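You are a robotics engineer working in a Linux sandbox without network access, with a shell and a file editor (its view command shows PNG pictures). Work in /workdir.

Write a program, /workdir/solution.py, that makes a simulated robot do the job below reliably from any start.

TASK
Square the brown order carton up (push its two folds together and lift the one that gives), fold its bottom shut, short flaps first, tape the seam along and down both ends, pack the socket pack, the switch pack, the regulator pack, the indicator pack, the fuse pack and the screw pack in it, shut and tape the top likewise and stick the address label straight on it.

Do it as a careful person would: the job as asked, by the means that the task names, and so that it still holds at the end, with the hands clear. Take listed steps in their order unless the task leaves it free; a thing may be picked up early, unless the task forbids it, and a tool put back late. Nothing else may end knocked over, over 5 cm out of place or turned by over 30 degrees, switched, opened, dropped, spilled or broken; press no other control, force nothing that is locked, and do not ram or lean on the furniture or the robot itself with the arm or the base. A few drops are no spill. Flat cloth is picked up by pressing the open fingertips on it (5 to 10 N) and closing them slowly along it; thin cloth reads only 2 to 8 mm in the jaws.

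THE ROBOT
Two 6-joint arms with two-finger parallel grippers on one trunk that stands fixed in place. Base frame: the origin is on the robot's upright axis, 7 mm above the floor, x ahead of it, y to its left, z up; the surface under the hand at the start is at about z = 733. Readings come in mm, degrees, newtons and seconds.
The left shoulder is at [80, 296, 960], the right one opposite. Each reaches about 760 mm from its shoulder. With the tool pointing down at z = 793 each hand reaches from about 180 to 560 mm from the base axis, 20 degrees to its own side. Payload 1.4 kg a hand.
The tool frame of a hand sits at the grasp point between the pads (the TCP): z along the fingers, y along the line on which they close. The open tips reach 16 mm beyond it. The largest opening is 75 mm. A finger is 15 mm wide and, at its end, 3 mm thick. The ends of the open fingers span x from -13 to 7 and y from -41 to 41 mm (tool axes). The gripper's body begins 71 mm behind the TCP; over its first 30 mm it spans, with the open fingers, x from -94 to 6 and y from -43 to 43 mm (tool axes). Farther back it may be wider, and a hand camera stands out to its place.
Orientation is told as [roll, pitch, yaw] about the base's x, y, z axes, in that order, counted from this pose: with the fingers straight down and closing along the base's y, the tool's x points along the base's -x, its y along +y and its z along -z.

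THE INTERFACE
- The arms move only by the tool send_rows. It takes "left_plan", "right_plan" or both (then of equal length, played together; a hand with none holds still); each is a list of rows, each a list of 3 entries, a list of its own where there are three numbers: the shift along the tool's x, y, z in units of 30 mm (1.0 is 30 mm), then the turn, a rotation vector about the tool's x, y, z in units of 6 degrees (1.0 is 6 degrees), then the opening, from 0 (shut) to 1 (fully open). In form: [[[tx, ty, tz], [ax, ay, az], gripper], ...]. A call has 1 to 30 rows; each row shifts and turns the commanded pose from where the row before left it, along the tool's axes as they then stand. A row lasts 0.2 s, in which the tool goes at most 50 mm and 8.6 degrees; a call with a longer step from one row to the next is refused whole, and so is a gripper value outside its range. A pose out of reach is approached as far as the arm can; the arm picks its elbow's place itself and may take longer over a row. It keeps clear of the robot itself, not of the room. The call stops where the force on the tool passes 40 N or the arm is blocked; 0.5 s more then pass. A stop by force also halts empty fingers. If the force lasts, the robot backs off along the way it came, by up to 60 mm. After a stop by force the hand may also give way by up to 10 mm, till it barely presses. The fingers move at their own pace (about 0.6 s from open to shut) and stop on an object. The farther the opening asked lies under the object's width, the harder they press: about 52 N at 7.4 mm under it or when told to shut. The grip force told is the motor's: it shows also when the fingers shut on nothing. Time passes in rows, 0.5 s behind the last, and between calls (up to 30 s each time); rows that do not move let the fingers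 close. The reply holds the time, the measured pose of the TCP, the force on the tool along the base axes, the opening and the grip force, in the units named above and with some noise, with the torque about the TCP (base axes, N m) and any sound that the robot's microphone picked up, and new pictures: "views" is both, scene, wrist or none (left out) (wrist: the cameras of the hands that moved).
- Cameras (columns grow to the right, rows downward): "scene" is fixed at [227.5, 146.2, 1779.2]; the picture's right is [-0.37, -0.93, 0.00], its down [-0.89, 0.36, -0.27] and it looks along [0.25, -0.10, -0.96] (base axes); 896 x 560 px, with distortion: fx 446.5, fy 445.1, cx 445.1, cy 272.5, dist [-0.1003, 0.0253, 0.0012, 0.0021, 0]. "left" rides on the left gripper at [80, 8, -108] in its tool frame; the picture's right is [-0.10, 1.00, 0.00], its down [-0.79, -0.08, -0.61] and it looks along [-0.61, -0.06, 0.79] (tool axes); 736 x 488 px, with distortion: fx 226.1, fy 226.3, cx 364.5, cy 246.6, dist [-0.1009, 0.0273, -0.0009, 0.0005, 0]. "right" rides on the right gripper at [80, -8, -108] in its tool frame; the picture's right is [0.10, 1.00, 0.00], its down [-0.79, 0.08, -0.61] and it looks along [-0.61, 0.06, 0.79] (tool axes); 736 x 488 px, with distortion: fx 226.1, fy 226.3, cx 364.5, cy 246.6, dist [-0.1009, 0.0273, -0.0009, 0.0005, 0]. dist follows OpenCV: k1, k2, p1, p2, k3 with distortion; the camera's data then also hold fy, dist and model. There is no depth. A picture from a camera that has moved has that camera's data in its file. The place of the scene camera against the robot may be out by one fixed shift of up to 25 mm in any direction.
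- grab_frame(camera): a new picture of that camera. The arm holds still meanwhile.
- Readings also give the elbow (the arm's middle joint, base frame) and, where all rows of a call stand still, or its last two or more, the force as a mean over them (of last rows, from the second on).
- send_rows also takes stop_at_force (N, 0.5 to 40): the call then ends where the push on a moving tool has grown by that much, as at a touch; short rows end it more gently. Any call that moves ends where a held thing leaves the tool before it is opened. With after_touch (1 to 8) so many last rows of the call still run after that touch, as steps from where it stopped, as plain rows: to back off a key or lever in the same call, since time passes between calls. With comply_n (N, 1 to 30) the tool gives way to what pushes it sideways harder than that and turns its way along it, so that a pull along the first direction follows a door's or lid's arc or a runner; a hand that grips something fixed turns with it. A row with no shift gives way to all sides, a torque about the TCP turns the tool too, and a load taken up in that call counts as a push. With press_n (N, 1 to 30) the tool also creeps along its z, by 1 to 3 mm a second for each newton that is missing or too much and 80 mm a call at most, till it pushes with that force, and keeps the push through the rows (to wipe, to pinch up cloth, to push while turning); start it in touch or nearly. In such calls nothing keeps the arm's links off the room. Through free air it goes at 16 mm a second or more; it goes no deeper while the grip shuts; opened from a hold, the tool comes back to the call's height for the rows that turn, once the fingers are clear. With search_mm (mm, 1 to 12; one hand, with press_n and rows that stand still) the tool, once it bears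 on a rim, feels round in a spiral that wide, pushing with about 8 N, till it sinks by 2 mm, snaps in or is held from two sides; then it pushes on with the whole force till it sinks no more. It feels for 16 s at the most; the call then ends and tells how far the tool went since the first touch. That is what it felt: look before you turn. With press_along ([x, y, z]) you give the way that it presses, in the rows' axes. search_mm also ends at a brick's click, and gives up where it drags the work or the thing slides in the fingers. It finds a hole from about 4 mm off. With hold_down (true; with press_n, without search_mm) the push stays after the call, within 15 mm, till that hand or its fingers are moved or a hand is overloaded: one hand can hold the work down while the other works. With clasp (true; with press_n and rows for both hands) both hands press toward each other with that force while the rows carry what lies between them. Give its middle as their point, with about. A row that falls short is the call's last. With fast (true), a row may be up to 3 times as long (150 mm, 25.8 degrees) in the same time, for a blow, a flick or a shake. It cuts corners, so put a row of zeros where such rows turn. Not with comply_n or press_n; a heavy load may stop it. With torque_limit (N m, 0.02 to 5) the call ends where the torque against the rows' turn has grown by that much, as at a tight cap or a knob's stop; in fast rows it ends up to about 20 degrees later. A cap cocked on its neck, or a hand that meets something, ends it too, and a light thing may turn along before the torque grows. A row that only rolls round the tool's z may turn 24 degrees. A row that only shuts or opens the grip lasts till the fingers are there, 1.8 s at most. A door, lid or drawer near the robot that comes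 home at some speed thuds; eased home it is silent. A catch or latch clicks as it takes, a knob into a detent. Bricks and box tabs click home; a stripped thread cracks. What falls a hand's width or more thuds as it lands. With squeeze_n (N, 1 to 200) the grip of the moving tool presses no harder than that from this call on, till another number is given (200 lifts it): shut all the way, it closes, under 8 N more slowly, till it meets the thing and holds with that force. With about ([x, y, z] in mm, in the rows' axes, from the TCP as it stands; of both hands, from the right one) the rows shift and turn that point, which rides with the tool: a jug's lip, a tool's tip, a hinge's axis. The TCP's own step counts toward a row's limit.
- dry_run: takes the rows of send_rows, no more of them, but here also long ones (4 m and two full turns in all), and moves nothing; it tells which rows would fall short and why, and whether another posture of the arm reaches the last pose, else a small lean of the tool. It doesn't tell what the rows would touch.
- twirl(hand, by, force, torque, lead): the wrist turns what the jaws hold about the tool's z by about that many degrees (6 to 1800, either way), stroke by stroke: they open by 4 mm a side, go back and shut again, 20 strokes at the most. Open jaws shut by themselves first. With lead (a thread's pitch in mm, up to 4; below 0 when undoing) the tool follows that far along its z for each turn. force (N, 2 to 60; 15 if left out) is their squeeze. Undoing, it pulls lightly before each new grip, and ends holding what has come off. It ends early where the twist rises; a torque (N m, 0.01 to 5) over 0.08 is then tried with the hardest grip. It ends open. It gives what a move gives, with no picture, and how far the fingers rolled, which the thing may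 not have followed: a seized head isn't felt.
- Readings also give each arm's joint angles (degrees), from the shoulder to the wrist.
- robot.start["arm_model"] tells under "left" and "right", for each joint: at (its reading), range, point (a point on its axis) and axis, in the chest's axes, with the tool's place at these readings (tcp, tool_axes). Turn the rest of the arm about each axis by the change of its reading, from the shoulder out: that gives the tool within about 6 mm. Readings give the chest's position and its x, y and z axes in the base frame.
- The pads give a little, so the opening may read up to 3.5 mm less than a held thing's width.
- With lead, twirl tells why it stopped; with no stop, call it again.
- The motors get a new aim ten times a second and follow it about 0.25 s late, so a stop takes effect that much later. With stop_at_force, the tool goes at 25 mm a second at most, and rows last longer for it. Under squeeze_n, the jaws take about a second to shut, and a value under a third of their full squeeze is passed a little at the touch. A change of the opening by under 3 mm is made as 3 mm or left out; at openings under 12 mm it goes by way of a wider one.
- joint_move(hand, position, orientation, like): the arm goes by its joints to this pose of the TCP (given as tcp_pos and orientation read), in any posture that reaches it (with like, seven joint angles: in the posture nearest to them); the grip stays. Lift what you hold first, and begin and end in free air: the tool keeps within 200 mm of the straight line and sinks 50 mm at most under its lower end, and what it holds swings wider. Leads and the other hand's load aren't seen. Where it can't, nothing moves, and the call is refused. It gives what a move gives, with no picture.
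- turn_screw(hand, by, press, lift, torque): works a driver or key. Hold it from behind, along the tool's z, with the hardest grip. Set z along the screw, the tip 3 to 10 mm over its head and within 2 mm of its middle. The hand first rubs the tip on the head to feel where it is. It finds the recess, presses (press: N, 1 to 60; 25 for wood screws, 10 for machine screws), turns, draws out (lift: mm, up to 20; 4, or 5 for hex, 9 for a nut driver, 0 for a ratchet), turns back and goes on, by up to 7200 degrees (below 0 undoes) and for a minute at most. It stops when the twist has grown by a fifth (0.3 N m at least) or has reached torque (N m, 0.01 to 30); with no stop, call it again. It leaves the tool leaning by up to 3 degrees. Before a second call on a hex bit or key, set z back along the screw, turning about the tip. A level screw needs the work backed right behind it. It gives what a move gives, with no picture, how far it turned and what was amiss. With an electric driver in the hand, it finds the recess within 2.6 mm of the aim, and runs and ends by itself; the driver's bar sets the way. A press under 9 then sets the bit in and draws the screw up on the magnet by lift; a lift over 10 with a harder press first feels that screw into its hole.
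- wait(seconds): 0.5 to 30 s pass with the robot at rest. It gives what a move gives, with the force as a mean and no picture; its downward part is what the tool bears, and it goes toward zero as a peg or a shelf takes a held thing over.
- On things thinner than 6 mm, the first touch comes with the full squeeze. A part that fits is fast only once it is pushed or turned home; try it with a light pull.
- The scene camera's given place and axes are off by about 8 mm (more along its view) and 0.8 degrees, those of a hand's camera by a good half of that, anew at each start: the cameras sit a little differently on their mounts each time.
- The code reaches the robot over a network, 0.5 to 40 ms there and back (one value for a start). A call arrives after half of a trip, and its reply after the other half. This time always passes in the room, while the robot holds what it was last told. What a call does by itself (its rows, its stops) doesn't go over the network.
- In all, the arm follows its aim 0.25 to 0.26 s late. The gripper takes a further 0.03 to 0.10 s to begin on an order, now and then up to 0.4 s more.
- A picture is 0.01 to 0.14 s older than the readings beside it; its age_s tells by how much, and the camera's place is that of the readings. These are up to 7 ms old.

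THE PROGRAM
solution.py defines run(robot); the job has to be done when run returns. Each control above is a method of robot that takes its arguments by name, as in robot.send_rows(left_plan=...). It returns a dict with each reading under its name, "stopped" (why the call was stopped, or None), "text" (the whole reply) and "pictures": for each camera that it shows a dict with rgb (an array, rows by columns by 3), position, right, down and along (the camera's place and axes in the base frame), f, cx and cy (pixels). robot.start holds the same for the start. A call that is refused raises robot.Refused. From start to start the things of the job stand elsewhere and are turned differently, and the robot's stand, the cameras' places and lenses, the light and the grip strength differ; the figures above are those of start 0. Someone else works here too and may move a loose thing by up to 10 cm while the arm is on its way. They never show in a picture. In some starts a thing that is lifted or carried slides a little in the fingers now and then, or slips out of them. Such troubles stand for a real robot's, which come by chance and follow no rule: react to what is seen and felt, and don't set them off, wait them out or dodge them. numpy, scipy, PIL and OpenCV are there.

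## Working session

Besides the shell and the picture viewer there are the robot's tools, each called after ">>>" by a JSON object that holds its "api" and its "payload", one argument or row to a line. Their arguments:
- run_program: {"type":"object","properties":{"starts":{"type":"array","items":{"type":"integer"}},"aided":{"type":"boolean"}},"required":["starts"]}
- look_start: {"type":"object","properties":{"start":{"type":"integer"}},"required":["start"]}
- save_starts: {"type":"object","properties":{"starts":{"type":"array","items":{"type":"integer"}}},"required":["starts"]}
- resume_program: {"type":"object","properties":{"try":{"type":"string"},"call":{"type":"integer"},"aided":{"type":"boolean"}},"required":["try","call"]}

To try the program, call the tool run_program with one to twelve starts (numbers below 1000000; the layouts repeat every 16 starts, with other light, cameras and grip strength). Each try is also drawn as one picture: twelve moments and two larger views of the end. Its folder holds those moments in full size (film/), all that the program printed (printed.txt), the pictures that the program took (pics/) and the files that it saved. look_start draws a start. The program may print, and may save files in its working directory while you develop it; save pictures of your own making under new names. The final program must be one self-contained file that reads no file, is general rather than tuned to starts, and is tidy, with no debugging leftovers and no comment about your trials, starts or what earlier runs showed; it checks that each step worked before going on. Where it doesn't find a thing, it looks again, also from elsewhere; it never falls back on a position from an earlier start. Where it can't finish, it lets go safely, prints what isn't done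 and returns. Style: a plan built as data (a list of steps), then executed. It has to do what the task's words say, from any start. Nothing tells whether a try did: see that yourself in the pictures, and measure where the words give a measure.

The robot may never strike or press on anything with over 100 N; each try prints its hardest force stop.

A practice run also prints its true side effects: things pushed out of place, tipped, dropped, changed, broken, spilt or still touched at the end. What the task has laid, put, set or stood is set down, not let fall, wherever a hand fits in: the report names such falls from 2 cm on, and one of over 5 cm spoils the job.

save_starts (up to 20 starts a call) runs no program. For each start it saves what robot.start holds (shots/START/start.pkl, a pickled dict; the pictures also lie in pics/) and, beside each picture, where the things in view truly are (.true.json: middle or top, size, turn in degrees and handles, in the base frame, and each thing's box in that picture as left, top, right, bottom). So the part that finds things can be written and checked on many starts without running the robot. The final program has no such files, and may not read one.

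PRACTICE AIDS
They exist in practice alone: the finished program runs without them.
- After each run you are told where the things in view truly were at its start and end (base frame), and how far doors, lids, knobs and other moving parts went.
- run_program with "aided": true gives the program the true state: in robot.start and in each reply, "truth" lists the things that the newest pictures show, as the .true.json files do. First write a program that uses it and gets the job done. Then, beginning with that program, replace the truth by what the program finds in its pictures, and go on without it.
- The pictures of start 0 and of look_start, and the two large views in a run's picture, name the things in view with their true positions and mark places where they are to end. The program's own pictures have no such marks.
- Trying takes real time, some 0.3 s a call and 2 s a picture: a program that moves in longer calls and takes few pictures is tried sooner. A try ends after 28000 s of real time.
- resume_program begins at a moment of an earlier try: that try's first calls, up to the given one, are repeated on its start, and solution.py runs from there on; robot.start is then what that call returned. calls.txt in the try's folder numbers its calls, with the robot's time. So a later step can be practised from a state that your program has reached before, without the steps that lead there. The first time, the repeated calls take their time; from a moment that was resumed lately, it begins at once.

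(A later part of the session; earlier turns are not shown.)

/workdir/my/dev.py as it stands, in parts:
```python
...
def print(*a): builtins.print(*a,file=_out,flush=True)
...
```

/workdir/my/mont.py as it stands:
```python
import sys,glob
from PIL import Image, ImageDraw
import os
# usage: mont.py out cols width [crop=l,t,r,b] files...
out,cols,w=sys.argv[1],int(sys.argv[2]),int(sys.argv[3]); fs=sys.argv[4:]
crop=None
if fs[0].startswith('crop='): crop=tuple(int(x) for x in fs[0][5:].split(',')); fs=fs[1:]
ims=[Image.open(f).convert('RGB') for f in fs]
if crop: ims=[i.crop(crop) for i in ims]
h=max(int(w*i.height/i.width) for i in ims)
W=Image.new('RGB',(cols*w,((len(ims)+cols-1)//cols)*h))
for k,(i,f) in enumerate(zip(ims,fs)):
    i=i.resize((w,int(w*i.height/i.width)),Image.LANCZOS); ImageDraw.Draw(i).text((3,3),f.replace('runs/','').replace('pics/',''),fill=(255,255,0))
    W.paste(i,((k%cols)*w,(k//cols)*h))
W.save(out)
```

```bash
cd /workdir/my; cat dev.py tp.py mk.py mock.py last.sh e27.py
```

```text
import builtins, pickle, base64, cv2, time
np.set_printoptions(precision=1,suppress=True,linewidth=200)
import resource; resource.setrlimit(resource.RLIMIT_CPU,(600,600))
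_out=open('out.txt','w')
def print(*a): builtins.print(*a,file=_out,flush=True)
class Halt(Exception): pass
class Spy:
    abort=True
    def __init__(s,robot): s.robot=robot; s.n=0; s.log=[]; s.start=robot.start; s.Refused=robot.Refused; s.rig=None; s.T={}; s.last=robot.start
    def __getattr__(s,name):
        def call(**kw):
            r=getattr(s.robot,name)(**kw); s.n+=1; s.last=r
            extra=[l for l in r['text'].split('\n') if l and not l.startswith(('time','left_','right_','chest','truth','pictures','stops so far')) and 'joints allow' not in l and len(l)<400]
            if extra and name!='grab_frame': print('  >>',s.n,extra)
            for t in r.get('truth') or []: s.T[t['name']]=t
            s.log.append(dict(n=s.n,r={k:v for k,v in r.items() if k!='text'},arms=s.rig and {h:{k:(dict(v.__dict__) if k=='goal' else v) for k,v in a.__dict__.items()} for h,a in s.rig.arm.items()}))
            if r.get('stopped') and s.abort: raise Halt()
            return r
        return call
class Dev(Rig):
    def setcal(s,st):
        if STATE: return
        for h,a in s.arm.items():
            c=CAL[st,h]; a.offset,a.sag,a.base,a.mount=[np.array(c[k]) for k in('off','sag','base','mount')]; a.rest()
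    def show(s,tag,hs=HANDS):
        for h in ([hs] if isinstance(hs,str) else hs):
            a=s.arm[h]; g=a.goal
            print(s.robot.n,tag,h[0],a.point(g.at),'err',a.point(g.at)-g.point,rotvec(a.R@g.R.T),'F',np.array(s.reply[h+'_contact_force']),'q',a.q.round().astype(int),'g',a.width)
    def pic(s,c='scene'): return s.robot.grab_frame(camera=c)['pictures'][c]
    def truth(s,*keys):
        for t in s.robot.last.get('truth',[]):
            if any(k in t['name'] for k in keys): print('   T',t['name'].replace('brown order carton','c'),*[f'{k} {t[k]}' for k in('centre','yaw','tilt','now','handles') if k in t and (k!='handles' or 'gun' in t['name'])])
    def angles(s):
        T=s.robot.last.get('truth',[])
        print('   A',s.robot.n,' '.join(''.join(w[0] for w in t['name'].split()[3:])+'=%d'%round(t['now']) for t in sorted(T,key=lambda t:t['name'][::-1]) if 'now' in t and abs(t['now'])>1.5 and 'back wall' not in t['name']),[(t['centre'],t['yaw'],t['tilt']) for t in T if t['name']=='brown order carton'])
    def jway(s,h,q,**k): return Way(*s.arm[h].place(np.array(q,float)),**k)
STATE=None
def run(robot):
    spy=Spy(robot)
    if STATE:
        st=pickle.loads(base64.b64decode(STATE)); spy.n=st['n']
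        if 'left_tcp_pos' not in spy.start: spy.start=st['reading']
        off=max(np.abs(np.array(spy.start[h+k])-st['reading'][h+k]).max() for h in HANDS for k in('_tcp_pos','_grip_width'))
        if off>4: print('DIVERGED',off,spy.start.get('stopped')); return
    for t in robot.start.get('truth') or []: spy.T[t['name']]=t
    b=spy.rig=Dev(spy)
    if STATE:
        for h,a in b.arm.items():
            g=a.goal; a.__dict__.update(st['arms'][h]); g.__dict__.update(a.goal); a.goal=g
    try: main(b)
    except Halt: print('HALT')
    finally: pickle.dump(spy.log,open('log.pkl','wb'))

def carton(b):
    b.pic(); t=b.robot.T['brown order carton']; return vec(*t['centre'])-2*EZ,rot(EZ,t['yaw'])
def cs(a): return math.cos(math.radians(a)),math.sin(math.radians(a))
def autocal(b): b.setcal({489:10}.get(int(b.robot.T['brown order carton']['centre'][0]),2 if b.robot.T['brown order carton']['yaw']<-92 else 5))
def box(b,z=734,sign=1):
    if 'Mock' in str(b.robot.robot): return vec(424,-24,734),rot(EZ,30)
    if 'brown order carton' not in b.robot.T: b.pic()
    t=b.robot.T['brown order carton']; B=rot(EZ,t['yaw']+90)
    return vec(*t['centre'][:2],z)+sign*76.75*B[:,0],B
def aim(az,pitch,roll=0):
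    e=vec(*cs(az),0); c,s=cs(pitch); return tool(e*c-EZ*s,-e*s-EZ*c)@rot(EZ,roll)
O,B=vec(431,-26,734),rot(EZ,46.5); V,U,_=B.T
Rg=rot(EY,-15)@rot(EZ,180)@DOWN; AT=Rg.T@vec(234-35,-31,8)
def GW(u,z,tau,fu=0,fz=0):
    X=-EZ*cs(tau)[0]-U*cs(tau)[1]; N=np.cross(EZ,U)
    return Way(O+u*U+(185+z)*EZ,np.column_stack([X,np.cross(N,X),N])@Rg,AT,None,fu*U+fz*EZ)
def rep(b,tag=''):
    a=b.arm['right']; T=b.robot.T; print(b.robot.n,tag,B.T@(a.point(AT)-O)-185*EZ,'F',B.T@b.reply['right_contact_force'],[T[k]['now'] for k in T if k.endswith(('front bottom flap','back bottom flap'))],T['brown order carton']['centre'] if 'brown order carton' in T else '')
def G(H,yaw,rev,up=0,grip=None,gx=35):
    R=rot(EZ,yaw); return Way(H+R@vec(gx,0,-5)+up*EZ,R@rot(EY,-15*rev)@rot(EZ,180*rev)@DOWN,grip=grip)
def fetch(b):
    A=b.arm['right']
    H=vec(495,-304,763); w=G(H,2,0,gx=30)
    b.swing(right=w.but(vec(-10,0,70),R=rot(EY,-15)@w.R,grip=.8))
    b.move(20,right=w); b.jaws(right=0)
    A.load=(4.5,vec(-85,15,0)); H=vec(410,-390,763)
    b.move(15,right=[G(vec(460,-304,763),2,0,40,gx=30),G(H,58,0,40,gx=30)]); b.move(8,right=G(H,58,0,gx=30)); A.load=(0,NOTHING); b.jaws(2,right=0); b.jaws(right=.8)
    b.move(right=G(H,58,0,70,gx=30)); b.swing(right=G(H,58,1,70))
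    b.move(15,right=G(H,58,1)); b.jaws(right=0); A.load=(4.5,vec(78,-15,20))
    b.move(15,right=G(H,58,1,100)); b.pic('right'); b.truth('gun'); b.show('up','right')
def regun(b):
    global AT
    if 'Mock' in str(b.robot.robot): return
    b.pic('right'); a=b.arm['right']; d=Rg@a.R.T@(vec(*b.robot.T['red tape gun']['centre'])-a.p); print('gun centre in hand',d,Rg@a.R.T@(vec(*b.robot.T['red tape gun']['handles'][0])-a.p))
    AT=Rg.T@(d+vec(139,-50,0))
import sys,pickle,base64,glob
s=''.join(open('/workdir/my/'+f).read()+'\n' for f in ['kin.py','cal0.py','core.py','dev.py',sys.argv[1]])
if len(sys.argv)>2:
    L=pickle.load(open(glob.glob(f'/workdir/runs/{sys.argv[2]}*/log.pkl')[0],'rb')); n=int(sys.argv[3]); e=[e for e in L if e['n']==n][0]
    rd=[x['r'] for x in L if x['n']<=n and 'left_tcp_pos' in x['r']][-1]
    s+='STATE=%r\n'%base64.b64encode(pickle.dumps(dict(n=n,arms=e['arms'],reading={k:v for k,v in rd.items() if k not in('pictures','truth')})))
open('/workdir/solution.py','w').write(s)
import subprocess
if subprocess.run('timeout 100 python3 /workdir/my/mock.py 2>&1 | tail -25; exit ${PIPESTATUS[0]}',shell=True,executable='bash').returncode: open('/workdir/solution.py','w').write('def run(robot): pass\n'); print('MOCK FAILED')
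"""Run /workdir/solution.py against a kinematic mock: catches crashes, limits, body and hand-hand clearance."""
import sys,os,pickle,glob,runpy,resource
sys.path.insert(0,'/workdir/my'); from kin import *
os.makedirs('/tmp/mock',exist_ok=True); os.chdir('/tmp/mock')
def spheres(h,q):
    p,R,(sh,el,j4,w)=fk(h,q,True); a=math.radians(-SIDE[h]*q[0]); n=vec(-math.sin(a),math.cos(a),0); x0=np.cross(n,unit(w-j4))
    T=[(0,0,10,6),(-12,0,-15,17),(-25,0,-45,30),(-25,20,-80,28),(-25,-20,-80,28),(-68,20,-80,28),(-68,-20,-80,28),(-44,0,-125,33),(80,8*SIDE[h],-108,20),(40,0,-115,8)]
    return np.array([[*(p+R@t[:3]),t[3]] for t in T]+[[*w,33],[*(w-60*x0),38],[*j4,42]]+[[*(j4+(el-j4)*t),38] for t in(.25,.5,.75,1)])
def body(S):
    d=np.linalg.norm(np.maximum(0,np.stack([S[:,0]-125,abs(S[:,1])-405,np.maximum(700-S[:,2],S[:,2]-870)],-1)),axis=-1)
    return (d-S[:,3]-25).min()
class Mock:
    class Refused(Exception): pass
    def __init__(s,start):
        s.start=start; s.r=dict(start); s.n=0; s.pose={h:(np.array(start[h+'_tcp_pos']),from_rpy(start[h+'_orientation'])) for h in SIDE}
    def send_rows(s,**k):
        s.n+=1; worst=[999,999,999]
        for i in range(max(len(k.get(h+'_plan',[])) for h in SIDE)):
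            for h in SIDE:
                if h+'_plan' not in k: continue
                t,a,g=k[h+'_plan'][i]; p,R=s.pose[h]
                if np.linalg.norm(t)*30>50 or np.linalg.norm(a)*6>8.6: raise s.Refused(f'{h} row {i} too long {t} {a}')
                s.pose[h]=p+R@t*30,R@from_rotvec(np.array(a)*6); s.r[h+'_grip_width']=g*75
            S={h:spheres(h,ik(h,*s.pose[h])[0]) for h in SIDE}; A,B=S.values()
            if G.get('GUNIN'): p,R=s.pose['right']; B=np.vstack([B]+[[*(p+R@G['Rg'].T@(vec(*g[:3])-(35,0,-8))),g[3]] for g in((-45,0,0,18),(-10,0,0,18),(105,5,0,35),(145,5,0,35),(105,45,0,35),(145,45,0,35),(190,-15,-15,18),(234,-32,-15,16),(234,-32,15,16))])
            worst=np.minimum(worst,[min(body(A),body(B)),(np.linalg.norm(A[:,None,:3]-B[:,:3],axis=-1)-A[:,3:]-B[:,3]).min(),999])
        if min(worst)<8: G['print']('  mock call',s.n,'body %d hands %d'%tuple(worst[:2]))
        for h in SIDE: s.r[h+'_tcp_pos']=s.pose[h][0].tolist(); s.r[h+'_orientation']=to_rpy(s.pose[h][1]).tolist()
        return s.wait()
    def dry_run(s,**k): return s.wait()
    def wait(s,**k): return dict(s.r,stopped=None,text='')
    def grab_frame(s,camera): return dict(s.wait(),pictures={camera:None})
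if __name__=='__main__':
    G=runpy.run_path('/workdir/solution.py'); G=G['run'].__globals__
    st=pickle.load(open('/workdir/shots/10/start.pkl','rb'))
    if G['STATE']:
        import base64; S=pickle.loads(base64.b64decode(G['STATE'])); st={**st,**S['reading']}
    m=Mock(st)
    if G['STATE']: m.pose={h:S['arms'][h]['sent'] for h in SIDE}
    try: G['run'](m)
    finally: os.system("grep -E 'mock|!' out.txt | head -20")
#!/bin/bash
# usage: last.sh [cam] [cols] [width] [crop]
P=$(ls /workdir/runs | tail -1 | cut -d_ -f1)
for D in /workdir/runs/${P}_start${S:-*}; do echo $D; cut -c1-${W:-200} $D/out.txt | tail -${N:-60}; grep -A12 Traceback $D/printed.txt | tail -8; done
[ -n "$1" ] && python3 /workdir/my/mont.py /workdir/my/m.png ${2:-3} ${3:-600} $4 $(ls /workdir/runs/${P}_start${S:-*}/pics/*.png | grep -E "$1" | grep -v /000_)
exit 0
O,B=vec(431,-26,734),rot(EZ,46.5); V,U,_=B.T
Rg=rot(EY,-15)@rot(EZ,180)@DOWN; AT=Rg.T@vec(234-35,-31,8)
def GW(u,z,tau,fu=0,fz=0):
    X=-EZ*cs(tau)[0]-U*cs(tau)[1]; N=np.cross(EZ,U)
    return Way(O+u*U+(185+z)*EZ,np.column_stack([X,np.cross(N,X),N])@Rg,AT,None,fu*U+fz*EZ)
def rep(b,tag=''):
    a=b.arm['right']; T=b.robot.T; print(b.robot.n,tag,B.T@(a.point(AT)-O)-185*EZ,'F',B.T@b.reply['right_contact_force'],[T[k]['now'] for k in T if k.endswith(('front bottom flap','back bottom flap'))],T['brown order carton']['centre'] if 'brown order carton' in T else '')
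def G(H,yaw,rev,up=0,grip=None,gx=35):
    R=rot(EZ,yaw); return Way(H+R@vec(gx,0,-5)+up*EZ,R@rot(EY,-15*rev)@rot(EZ,180*rev)@DOWN,grip=grip)
def fetch(b):
    A=b.arm['right']
    H=vec(495,-304,763); w=G(H,2,0,gx=30)
    b.swing(right=w.but(vec(-10,0,70),R=rot(EY,-15)@w.R,grip=.8))
    b.move(20,right=w); b.jaws(right=0)
    A.load=(4.5,vec(-85,15,0)); H=vec(410,-390,763)
    b.move(15,right=[G(vec(460,-304,763),2,0,40,gx=30),G(H,58,0,40,gx=30)]); b.move(8,right=G(H,58,0,gx=30)); A.load=(0,NOTHING); b.jaws(2,right=0); b.jaws(right=.8)
    b.move(right=G(H,58,0,70,gx=30)); b.swing(right=G(H,58,1,70))
    b.move(15,right=G(H,58,1)); b.jaws(right=0); A.load=(4.5,vec(78,-15,20))
    b.move(15,right=G(H,58,1,100)); b.pic('right'); b.truth('gun'); b.show('up','right')
def regun(b):
    global AT
    if 'Mock' in str(b.robot.robot): return
    b.pic('right'); a=b.arm['right']; d=Rg@a.R.T@(vec(*b.robot.T['red tape gun']['centre'])-a.p); print('gun centre in hand',d,Rg@a.R.T@(vec(*b.robot.T['red tape gun']['handles'][0])-a.p))
    AT=Rg.T@(d+vec(139,-50,0))
GUNIN=1
def main(b):
    def go(*ws):
        for w in ws: b.move(4,2,right=GW(*w)); rep(b,w)
    at=lambda:B.T@(b.arm['right'].point(AT)-O)-185*EZ
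    regun(b); rep(b)
    if abs(at()[2]-13)>8 and 'Mock' not in str(b.robot.robot): return
    L=b.arm['left']; Hs=lambda z,f=0,u=40:Way(O+u*U+60*V+(187+z)*EZ,aim(-102,30),(5,0,15),0,-f*EZ)
    b.move(10,left=[L.goal.but(force=NOTHING),L.goal.but(25*EZ+20*U,force=NOTHING,grip=0)]); rep(b,'left off'); b.pic('left')
    b.move(10,left=[Hs(25,0,70),Hs(15),Hs(0),Hs(0,12)]); rep(b,'left side')
    go((0,13,28,1.5,-6),(40,13,42,1.5,-6),(80,13,52,1.5,-6),(103,13,55,1.5,-5),(110,13,55,1.5,-2),(120,13,55,1.5,-.5),(131,6,56,1.5,0),(131,-8,57,1,-1),(126.5,-12,58,-3,-1.5),(126.5,-30,58,-3,-1.5),(126.5,-50,58,-3,-1.5))
    b.pic(); b.pic('left')
    go((126.5,-50,52,-2),(126.5,-50,46,-2),(126.5,-50,40,-2),(130,-50,40),(145,-50,40),(165,-40,40)); b.pic(); b.pic('left')
```

View /workdir/start0/pics/000_scene.png

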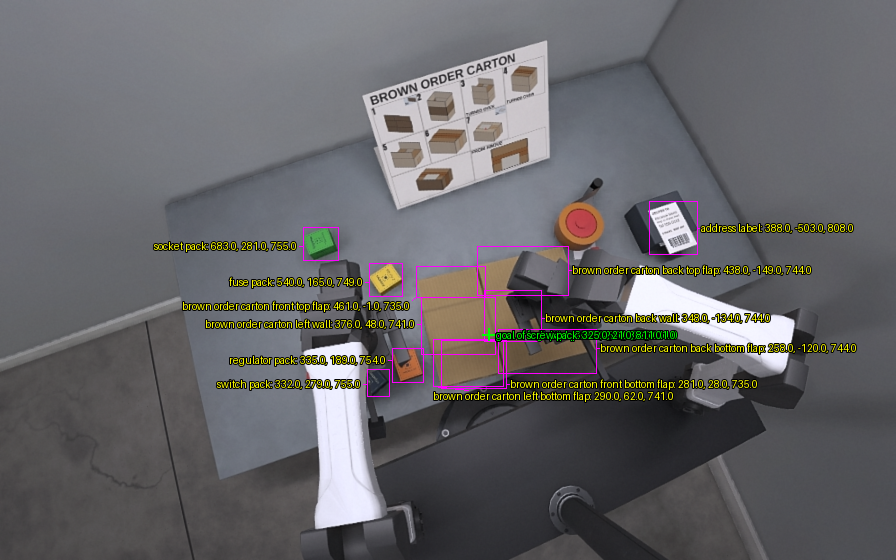

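```bash
cd /workdir; ls runs/052*/ runs/052*/pics; cat runs/052*/out.txt | cut -c1-200; python3 my/mont.py my/m.png 3 600 $(ls runs/052*/pics/*.png | tail -6)
```

```text
runs/052_start10/:
calls.txt
film
film.png
log.pkl
out.txt
pics
printed.txt
solution.py

runs/052_start10/pics:
203_right.json
203_right.png
205_left.json
205_left.png
220_scene.json
220_scene.png
221_left.json
221_left.png
228_scene.json
228_scene.png
229_left.json
229_left.png
gun centre in hand [64.9 -7.5  7. ] [-26.2 -33.3   9.4]
165  [ 12.6 -33.7  14.9] F [ 4.2 -0.   2.3] [90.5, 90.5] [375.0, -80.0, 863.0]
166 left off [ 11.1 -21.2  12.7] F [ 2.4 -1.6  2.9] [90.1, 90.5] [375.0, -80.0, 863.0]
168 left side [ 11.2 -20.8  12.7] F [ 2.4 -1.   2.5] [90.1, 90.5] [375.0, -80.0, 863.0]
  >> 169 ['heard: snap']
169 (0, 13, 28, 1.5, -6) [ 9.8 21.5 10.1] F [3.1 0.1 0.7] [89.7, 90.5] [374.0, -81.0, 863.0]
  >> 170 ['heard: rip, rip']
170 (40, 13, 42, 1.5, -6) [ 0.2 54.4  3.3] F [-1.  -0.4  1.4] [90.5, 90.5] [374.0, -81.0, 863.0]
  >> 171 ['heard: rip, rip']
171 (80, 13, 52, 1.5, -6) [ 3.4 96.7 -0.4] F [-2.8 -2.6  0. ] [90.5, 90.5] [374.0, -81.0, 863.0]
  >> 172 ['heard: rip, rip']
172 (103, 13, 55, 1.5, -5) [  5.2 121.1  -1.4] F [-2.2 -1.9 -1.8] [90.5, 90.5] [374.0, -81.0, 863.0]
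173 (110, 13, 55, 1.5, -2) [  6.8 132.1  -0.8] F [-1.7 -2.9 -3.8] [90.5, 90.5] [374.0, -81.0, 863.0]
174 (120, 13, 55, 1.5, -0.5) [ -0.4 132.4   3.1] F [-3.2 -2.9 -5.5] [90.5, 90.5] [374.0, -81.0, 863.0]
  >> 175 ['the left upper arm leant on something, up to 6 N']
175 (131, 6, 56, 1.5, 0) [ -5.3 130.3   7.5] F [-6.1 -5.4 -5.8] [90.5, 90.4] [374.0, -81.0, 863.0]
  >> 176 ['the left upper arm leant on something, up to 7 N']
176 (131, -8, 57, 1, -1) [  0.8 135.5   3.6] F [-3.4 -3.1 -1.1] [90.5, 90.4] [374.0, -81.0, 863.0]
  >> 177 ['the left upper arm leant on something, up to 6 N']
177 (126.5, -12, 58, -3, -1.5) [-13.5 104.1  -3.7] F [ 0.3 -0.2 -3.4] [90.5, 90.4] [374.0, -81.0, 863.0]
  >> 178 ['heard: rip']
178 (126.5, -30, 58, -3, -1.5) [-16.9  94.   -4.3] F [ 0.4 -0.   0.3] [90.5, 90.4] [374.0, -81.0, 863.0]
  >> 179 ['heard: rip']
179 (126.5, -50, 58, -3, -1.5) [-18.   85.   -4.9] F [-0.2  0.2  3.2] [90.5, 90.4] [374.0, -81.0, 863.0]
182 (126.5, -50, 52, -2) [-14.7  79.2  -3.5] F [0.8 0.8 0.4] [90.5, 90.4] [374.0, -81.0, 863.0]
183 (126.5, -50, 46, -2) [-10.1  76.9  -1.3] F [0.7 1.3 4. ] [90.5, 90.4] [375.0, -81.0, 863.0]
  >> 184 ['heard: rip']
184 (126.5, -50, 40, -2) [-2.5 76.2  1.7] F [1.3 0.4 3. ] [90.5, 90.4] [375.0, -80.0, 863.0]
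185 (130, -50, 40) [10.6 98.3  3.8] F [-3.6 -1.9  2. ] [90.5, 90.4] [375.0, -80.0, 863.0]
186 (145, -50, 40) [ 13.8 115.6   4.3] F [-3.3 -3.2  2.5] [90.5, 90.5] [375.0, -80.0, 863.0]
187 (165, -40, 40) [  4.5 165.4 -34.9] F [-2.2 -2.1 -4.8] [90.5, 90.5] [375.0, -81.0, 863.0]
```

View /workdir/my/m.png

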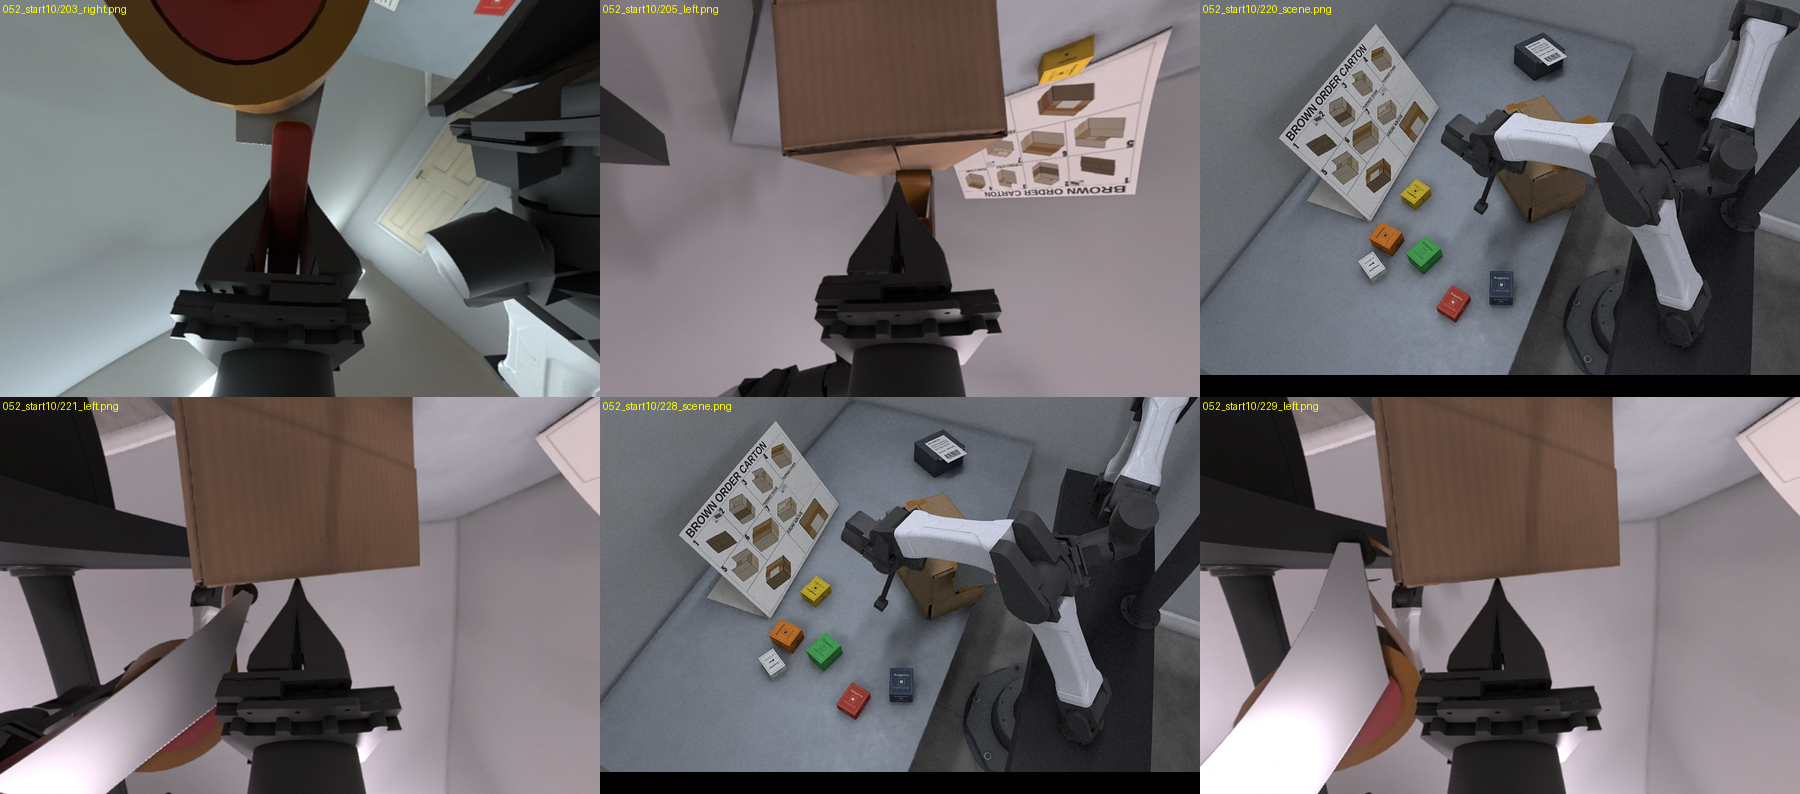

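```bash
cd /workdir; python3 - <<'E'
import cv2,numpy as np,glob
a=cv2.imread('runs/052_start10/pics/229_left.png')[130:330,90:290]
b=cv2.imread('runs/052_start10/pics/221_left.png')[190:390,180:380]
cv2.imwrite('my/m.png',np.hstack([cv2.resize(x,None,fx=4,fy=4,interpolation=cv2.INTER_CUBIC) for x in(a,b)]))
E
cat shots/10/pics/*scene*.true.json | python3 -c "
import json,sys
d=json.load(sys.stdin)
for t in (d if isinstance(d,list) else d.get('things',d)): print(t)" | cut -c1-260
```

```text
{'name': 'brown order carton', 'centre': [489.0, 69.0, 736.0], 'size': [220.0, 106.0, 4.0], 'yaw': -88.0, 'tilt': 0, 'foot_top_z': [734.0, 738.0], 'box': [396, 348, 462, 368]}
{'name': 'socket pack', 'centre': [602.0, 272.0, 756.0], 'size': [50.0, 62.0, 44.0], 'yaw': 158.0, 'tilt': 0, 'foot_top_z': [734.0, 778.0], 'box': [308, 352, 362, 411]}
{'name': 'brown order carton inside', 'top': [442.0, 67.0, 813.0], 'size': [208.0, 138.0], 'yaw': -88.0}
{'name': 'switch pack', 'centre': [410.0, 289.0, 756.0], 'size': [50.0, 62.0, 44.0], 'yaw': -162.0, 'tilt': 0, 'foot_top_z': [734.0, 778.0], 'box': [432, 405, 468, 456]}
{'name': 'regulator pack', 'centre': [705.0, 265.0, 755.0], 'size': [50.0, 60.0, 42.0], 'yaw': -99.0, 'tilt': 0, 'foot_top_z': [734.0, 776.0], 'box': [252, 331, 306, 383]}
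{'name': 'indicator pack', 'centre': [496.0, 355.0, 748.0], 'size': [48.0, 60.0, 28.0], 'yaw': 168.0, 'tilt': 0, 'foot_top_z': [734.0, 762.0], 'box': [352, 426, 404, 482]}
{'name': 'fuse pack', 'centre': [696.0, 123.0, 750.0], 'size': [48.0, 60.0, 32.0], 'yaw': -18.0, 'tilt': 0, 'foot_top_z': [734.0, 766.0], 'box': [299, 267, 346, 314]}
{'name': 'screw pack', 'centre': [704.0, 338.0, 749.0], 'size': [40.0, 55.0, 30.0], 'yaw': 59.0, 'tilt': 0, 'foot_top_z': [734.0, 764.0], 'box': [236, 375, 281, 424]}
{'name': 'address label', 'centre': [525.0, -463.0, 810.0], 'size': [76.0, 114.0, 0.0], 'yaw': -125.0, 'tilt': 0, 'foot_top_z': [809.0, 810.0], 'box': [485, 57, 548, 99]}
{'name': 'brown order carton back bottom flap', 'centre': [404.0, -84.0, 745.0], 'handles': [[375.0, -121.0, 745.0]], 'moves': 'turns', 'axis': [0.04, -1.0, 0.0], 'pivot': [442.0, -83.0, 745.0], 'now': 0.0, 'shut_open': [90.0, 0.0], 'box': [486, 198, 554, 300]
{'name': 'brown order carton front bottom flap', 'centre': [397.0, 65.0, 736.0], 'handles': [[366.0, 100.0, 736.0]], 'moves': 'turns', 'axis': [-0.04, 1.0, 0.0], 'pivot': [436.0, 67.0, 736.0], 'now': 0.0, 'shut_open': [90.0, 0.0], 'box': [462, 273, 537, 379]}
{'name': 'brown order carton right bottom flap', 'centre': [409.0, -119.0, 739.0], 'handles': [[378.0, -96.0, 738.0]], 'moves': 'turns', 'axis': [-0.04, 1.0, -0.03], 'pivot': [447.0, -118.0, 739.0], 'now': -0.0, 'shut_open': [90.0, 0.0]}
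{'name': 'brown order carton left bottom flap', 'centre': [400.0, 101.0, 743.0], 'handles': [[371.0, 76.0, 744.0]], 'moves': 'turns', 'axis': [0.04, -1.0, 0.03], 'pivot': [438.0, 102.0, 743.0], 'now': 0.0, 'shut_open': [90.0, 0.0], 'box': [458, 291, 526, 377]}
{'name': 'brown order carton back wall', 'centre': [495.0, -81.0, 745.0], 'moves': 'turns', 'axis': [-1.0, -0.04, 0.0], 'pivot': [499.0, -190.0, 743.0], 'now': 178.0, 'shut_open': [90.0, 0.0], 'box': [425, 185, 516, 291]}
{'name': 'brown order carton left wall', 'centre': [487.0, 104.0, 743.0], 'moves': 'turns', 'axis': [-1.0, -0.04, 0.0], 'pivot': [490.0, 29.0, 744.0], 'now': 2.0, 'shut_open': [90.0, 0.0], 'box': [399, 275, 484, 367]}
{'name': 'brown order carton back top flap', 'centre': [586.0, -77.0, 745.0], 'handles': [[616.0, -76.0, 745.0]], 'moves': 'turns', 'axis': [-0.04, 1.0, 0.0], 'pivot': [548.0, -78.0, 745.0], 'now': 0.0, 'shut_open': [90.0, 0.0], 'box': [385, 178, 461, 274]}
```

View /workdir/my/m.png

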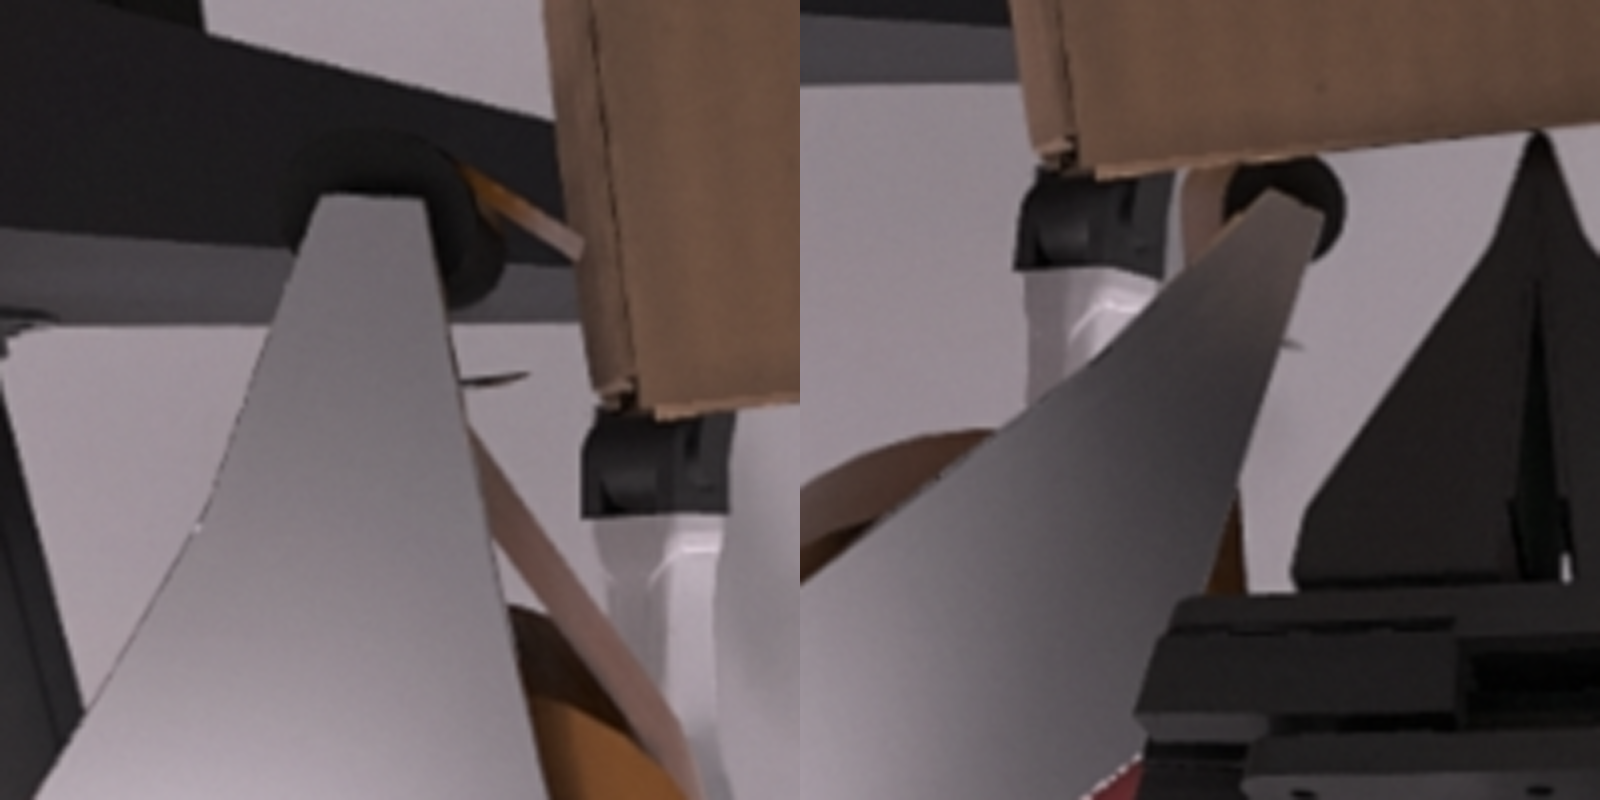

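View /workdir/my/board.png

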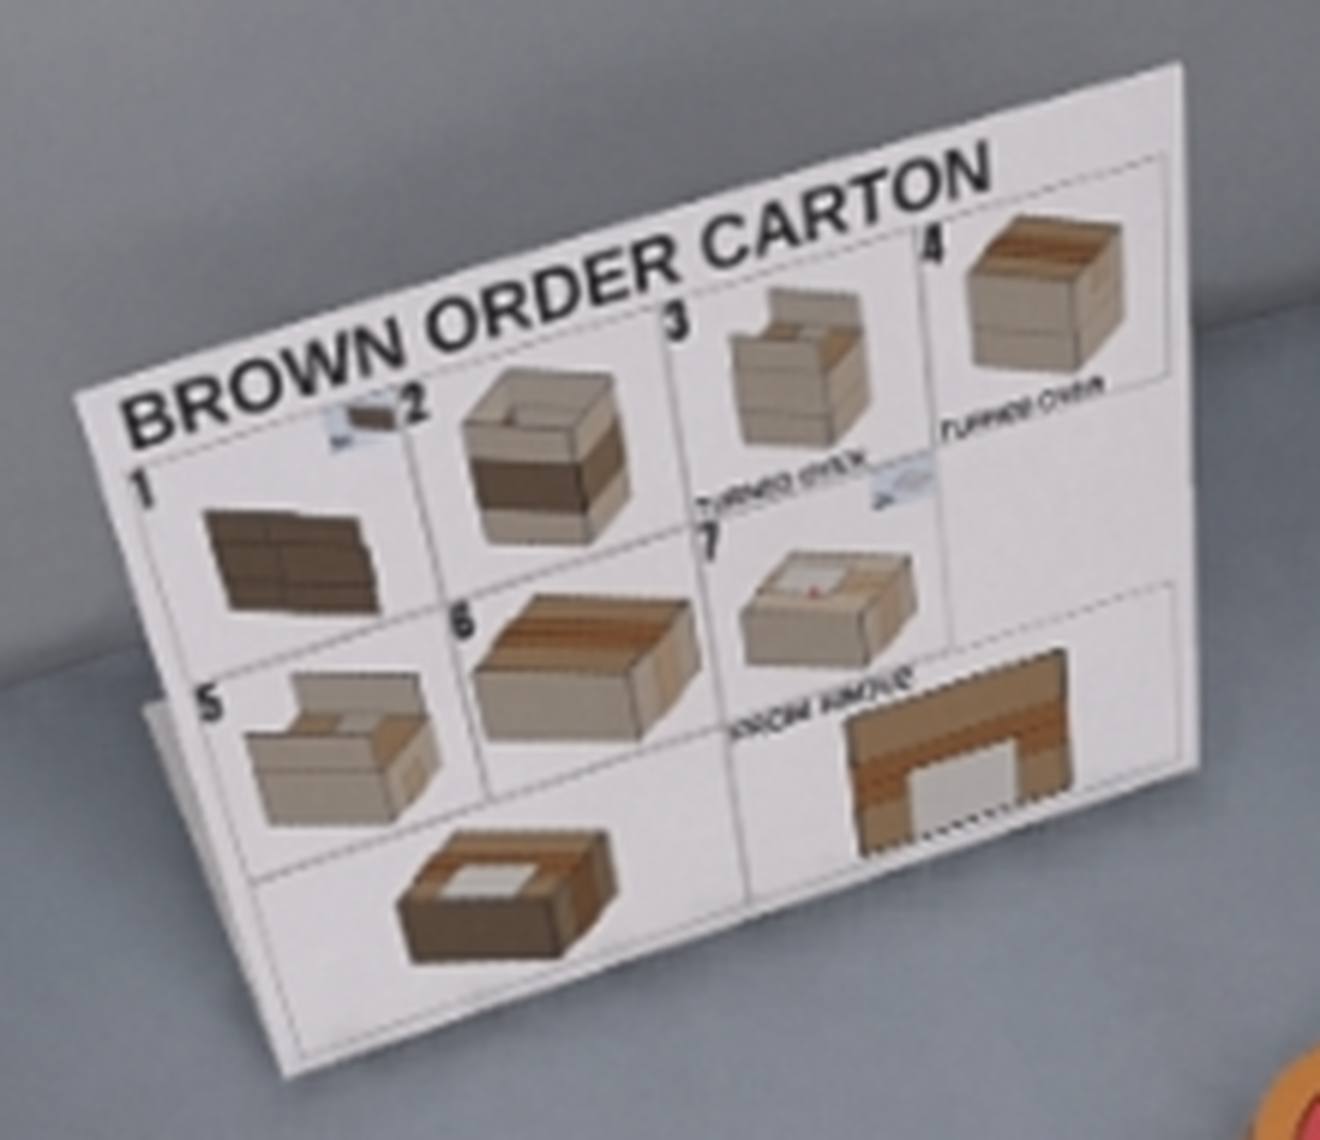

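```bash
cd /workdir; for r in 046 047 048 049 050 051; do echo == $r; grep -vE "^   A " runs/${r}_start*/out.txt | cut -c1-150 | tail -42; done
```

```text
== 046
DIVERGED 87.30000000000001 _width: 49.1
left_finger_force: 0.5
left_joint angles: [32.1, 5.2, 0.0, 121.4, 0.6, 67.7, -18.0]
left_elbow: [97.0, 277.0, 1223.1]
right_tcp_pos: [496.0, -261.7, 863.3]
right_orientation: [4.5, 13.1, -119.7]
right_contact_force: [0.0, 1.0, -2.1]
right_ft_torque: [-0.01, -0.05, 0.04]
right_grip_width: 0.0
right_finger_force: 38.1
right_joint angles: [-3.8, 28.0, 0.0, 100.5, 41.6, 80.2, 117.2]
right_elbow: [203.9, -309.0, 1192.9]
right joints allow a turn about the tool's z of: [0.0, -240.0]
chest position: [-0.2, 0.1, 960.0]
chest axes: [[1.0, 0.0, 0.0001], [0.0, 1.0, 0.0], [-0.0001, 0.0, 1.0]]
== 047
DIVERGED 59.30000000000001 None
== 048
== 049
  >> 127 ['every row is in reach']
every row is in reach [ 518.3 -304.3  822.3] [ 516.  -304.8  826.3]
   T red tape gun centre [443.0, -299.0, 862.0] yaw 58.0 tilt 1 handles [[409.0, -388.0, 862.0]]
139 up r [ 428.7 -359.5  855.9] err [ 0.1  0.8 -2.1] [0.5 0.2 0. ] F [ 0.8 -0.4 -5. ] q [-21  27 105  50  74  98] g 21.8
  >> 140 ['heard: rip']
141  roller [  -0.8 -173.3  -22. ] aim [  -0. -175.  -20.] F [-1.   1.7 -3.8] FL [ 0.6  0.8 14.4] [ -3  10 100   0  56  -1]
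   T red tape gun centre [550.0, -238.0, 1028.0] yaw 113.0 tilt 91 handles [[549.0, -240.0, 1123.0]]
  >> 144 ['heard: snap']
144  roller [  -1.1 -132.2  -51.4] aim [  -0. -135.  -50.] F [ 1.7 -1.1 -2.9] FL [-0.9  0.2 15.1] [  3   7 111  -8  61   1]
145  roller [   1.3 -126.9  -50. ] aim [  -0.  -126.5  -50. ] F [ 2.3 -2.8 -3.9] FL [-0.5  0.1 15.1] [  4   7 112  -9  62   2]
  >> 146 ['heard: rip']
146  roller [   2.  -127.7  -50. ] aim [  -0.  -126.5  -50. ] F [ 1.  -4.2 -4. ] FL [-0.9  0.5 14.6] [  4   7 112  -9  62   2]
148  roller [   2.6 -128.2  -24. ] aim [  -0.  -126.5  -25. ] F [-0.5 -3.2 -7.9] FL [-0.3  0.6 14.3] [  4   5 107  -3  62   2]
149  roller [ -3.6 -89.7   9.5] aim [  -0.  -126.5    0. ] F [-1.7  0.6 -6.1] FL [ 0.3  1.  15.2] [  6   3 103   3  61   4]
151  roller [ -1.5 -92.    9.6] aim [   0.  -122.7    9. ] F [ 1.3 -0.4 -3.6] FL [-0.4  0.9 15.2] [ 14   0 103   6  72  -4]
  >> 152 ['heard: snap, rip']
152  roller [ -0.4 -92.9  10.3] aim [  -0. -113.   13.] F [ 0.8 -0.6  1.1] FL [ 0.   0.1 15.1] [ 23  -2 104   7  84 -12]
  >> 153 ['heard: rip']
153  roller [  0.2 -73.2  11.3] aim [ -0. -80.  13.] F [-1.3 -0.7  1.8] FL [-0.   0.1 14.3] [ 37  -2 106   4 102 -19]
  >> 155 ['heard: rip']
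155  roller [  2.7 -41.2  11.6] aim [  0. -50.  13.] F [-1.3 -2.   0. ] FL [-0.8  0.2 14.3] [ 42  -1 104   5 106 -17]
   T red tape gun centre [449.0, -54.0, 1080.0] yaw -56.0 tilt 92 handles [[424.0, -14.0, 1163.0]]
== 050
   T red tape gun centre [444.0, -296.0, 865.0] yaw 58.0 tilt 1 handles [[409.0, -385.0, 865.0]]
143 up r [ 427.6 -359.   857.6] err [-1.   1.3 -0.4] [ 0.4  0.5 -0.1] F [ 0.1  1.5 -4.9] q [-21  26 105  50  74  99] g 21.8
148 (-126.5, -50, -12, 1) [   0.  -126.5  -52.1] F [ 1.6 -3.4 -3.8] [90.5, 90.5] [375.0, -80.0, 863.0]
149 (-126.5, -50, -12, 2) [  -0.  -127.   -51.8] F [-0.5 -1.8 -4.5] [90.5, 90.5] [375.0, -80.0, 863.0]
  >> 150 ['heard: rip']
150 (-126.5, -50, -12, 3) [   0.1 -127.5  -51.3] F [ 0.7 -4.2 -3.4] [90.5, 90.5] [375.0, -80.0, 863.0]
151 (-126.5, -30, -12, 3, 1) [   0.4 -127.9  -27.7] F [-0.1 -2.8 -5.1] [90.5, 90.5] [375.0, -80.0, 863.0]
152 (-126.5, -12, -12, 2, 1) [   1.9 -127.5   -7.9] F [ 0.7 -3.3 -4.5] [90.5, 90.5] [375.0, -80.0, 863.0]
153 (-126.5, -2, -12, 1.5, 0) [   0.8 -126.5    1.2] F [-0.5 -0.2 -5.1] [90.5, 90.5] [375.0, -80.0, 863.0]
154 (-124, 5, -12, 1, -1) [   0.5 -124.4    4.3] F [-1.5  0.2 -4.5] [90.5, 90.5] [375.0, -80.0, 863.0]
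155 (-120, 11, -12, 0.5, -2) [  -1.2 -124.1    4.3] F [ 2.6 -3.4 -3.1] [90.5, 90.5] [375.0, -80.0, 863.0]
156 (-113, 13, -12, 0.3, -4) [  -7.1 -126.1   -6.8] F [ 0.8 -4.2 -2.7] [90.5, 90.5] [375.0, -80.0, 863.0]
157 (-100, 13, -12, 0.3, -6) [ -12.  -126.5  -23.1] F [ 1.3 -4.2 -3.6] [90.5, 90.5] [375.0, -80.0, 863.0]
158 (-90, 13, -12, 0.3, -6) [ -13.2 -126.8  -23.9] F [ 1.5 -5.7 -3.2] [90.5, 90.5] [375.0, -80.0, 863.0]
159 (-80, 13, -7, 0.3, -6) [ -16.6 -126.4  -22.9] F [ 2.4 -5.8 -3.1] [90.5, 90.5] [375.0, -80.0, 864.0]
  >> 160 ['heard: rip']
160 (-70, 13, -2, 0.3, -6) [ -18.5 -124.4  -18.7] F [ 0.9 -5.8 -3.6] [90.5, 90.5] [374.0, -79.0, 865.0]
161 (-60, 13, 3, 0.3, -6) [ -21.8 -120.1  -14.7] F [ 1.2 -6.9 -2.3] [90.5, 90.5] [370.0, -76.0, 867.0]
  >> 162 ['heard: rip']
162 (-50, 13, 8, 0.3, -6) [ -36.2 -103.8  -21.1] F [ 3.1 -7.2 -1.6] [90.5, 90.5] [346.0, -66.0, 865.0]
163 (-40, 13, 13, 0.3, -6) [-42.8 -98.5 -17.7] F [-0.5 -6.7 -2.7] [90.5, 90.5] [343.0, -64.0, 867.0]
164 (-30, 13, 18, 0.3, -6) [-44.  -92.5  -8.8] F [ 2.3 -8.7 -1.5] [90.5, 90.5] [339.0, -61.0, 869.0]
  >> 165 ['heard: rip']
165 left off [-39.  -20.5 -27.1] F [ 0.8 -0.6 -3.5] [54.9, 53.4] [293.0, -7.0, 863.0]
167 left side [-40.6 -23.9 -27.1] F [ 0.2 -2.1 -2.3] [75.0, 53.5] [371.0, 63.0, 863.0]
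  >> 168 ['heard: snap']
168 (0, 13, 28, 0.3, -6) [-58.  -22.3 -27.1] F [-2.9 -2.7 -1.6] [75.0, 53.5] [371.0, 63.0, 863.0]
169 (40, 13, 42, 0.3, -6) [-70.3 -10.9 -13.2] F [-4.1 -4.2 -1. ] [75.1, 53.5] [371.0, 63.0, 863.0]
170 (80, 13, 52, 0.3, -6) [ -6.  101.3 -28.5] F [-0.1 -0.4 -3.3] [75.1, 53.5] [371.0, 63.0, 863.0]
171 (105, 13, 55, 0.3, -4) [ -1.4 122.8 -15.5] F [-1.9 -2.  -5.5] [75.2, 53.5] [371.0, 63.0, 863.0]
172 (113, 13, 55, 0, -2) [ -3.1 120.7  -1.7] F [-2.7 -2.7 -4.8] [75.2, 53.5] [371.0, 63.0, 863.0]
173 (122, 9, 56, -0.3, -1) [-11.3 114.2   6.7] F [-2.7 -3.1 -5.1] [75.2, 53.5] [371.0, 63.0, 863.0]
174 (126.5, 0, 57, -1, -0.5) [-11.5 116.4   4.2] F [ 0.4 -0.4 -4.2] [75.2, 53.5] [371.0, 63.0, 863.0]
175 (126.5, -15, 58, -2, -0.5) [-11.4 112.2  -8.3] F [-0.3 -1.1 -4.1] [75.2, 53.5] [371.0, 63.0, 863.0]
176 (126.5, -35, 58, -3, -0.5) [-16.8 105.3 -27. ] F [-1.6 -1.4 -3.4] [75.2, 53.5] [371.0, 63.0, 863.0]
177 (126.5, -50, 58, -3, -0.5) [-18.  103.8 -40.4] F [-0.4 -0.8 -3.7] [75.2, 53.5] [371.0, 63.0, 863.0]
180 (126.5, -50, 52, -2) [-10.7 104.7 -44.4] F [ 1.8  1.2 -4.7] [75.3, 53.5] [371.0, 63.0, 863.0]
181 (126.5, -50, 46, -2) [-10.4 103.5 -43.8] F [ 2.1  0.3 -4.7] [75.3, 53.5] [371.0, 63.0, 863.0]
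182 (126.5, -50, 40, -2) [ -9.3 103.8 -44.1] F [ 2.1  1.4 -3.9] [75.3, 53.5] [371.0, 63.0, 863.0]
183 (130, -50, 40) [ -3.7 126.6 -49.3] F [-0.5 -1.5 -4.2] [75.3, 53.5] [371.0, 63.0, 863.0]
184 (145, -50, 40) [  2.4 144.6 -46.5] F [-1.9 -1.6 -5.4] [75.3, 53.5] [371.0, 63.0, 863.0]
185 (165, -40, 40) [ -1.1 162.8 -36.7] F [-2.  -2.6 -5.1] [75.3, 53.5] [371.0, 63.0, 863.0]
== 051
152 (-126.5, -8, -12, 3, 1) [   2.2 -131.7   -3.5] F [-0.2 -3.5 -4.2] [90.5, 90.5] [375.0, -80.0, 863.0]
153 (-126, 4, -12, 2, 1) [   3.  -131.2    7.9] F [-1.1 -0.9 -5.3] [90.5, 90.5] [375.0, -80.0, 863.0]
154 (-120, 13, -12, 0.5, 1) [   5.3 -123.1   20. ] F [ 0.2 -1.3 -4.5] [90.5, 90.5] [375.0, -80.0, 863.0]
155 (-113, 17, -12, 0, 0) [   4.5 -118.3   23.2] F [ 1.5 -3.1 -1.3] [90.5, 90.5] [375.0, -80.0, 863.0]
156 (-104, 15, -12, 0, 0) [   5.6 -104.3   24.9] F [ 3.1 -4.1 -0.4] [90.5, 90.5] [375.0, -80.0, 863.0]
  >> 157 ['heard: rip']
157 (-104, 13, -12, 0, -3) [   7.5 -104.4   25. ] F [ 2.3 -3.3  2. ] [90.5, 90.5] [375.0, -80.0, 863.0]
158 (-100, 13, -12, 0, -6) [   8.7 -104.6   25.5] F [ 0.3 -2.1  4. ] [90.5, 90.5] [375.0, -80.0, 863.0]
159 (-85, 13, -7, 0, -6) [  10.  -100.    25.9] F [ 1.  -2.6  5.1] [90.5, 90.5] [375.0, -80.0, 863.0]
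160 (-75, 13, -2, 0, -6) [ 12.2 -91.9  26.1] F [ 0.8 -2.4  4.5] [90.5, 90.5] [375.0, -80.0, 863.0]
161 (-65, 13, 3, 0, -6) [ 12.4 -81.3  26.4] F [ 1.6 -3.   3.8] [90.5, 90.5] [375.0, -80.0, 863.0]
162 (-55, 13, 8, 0, -6) [ 11.2 -69.5  26.3] F [ 1.6 -1.9  2.7] [90.5, 90.5] [375.0, -80.0, 863.0]
163 (-45, 13, 13, 0, -6) [ 10.6 -57.9  26.5] F [-0.1 -2.1  4. ] [90.5, 90.5] [375.0, -80.0, 863.0]
164 (-35, 13, 18, 0, -6) [  9.1 -44.6  26.3] F [ 2.4 -1.4  3.4] [90.5, 90.5] [375.0, -80.0, 863.0]grep: runs/048_start*/out.txt: No such file or directory
```

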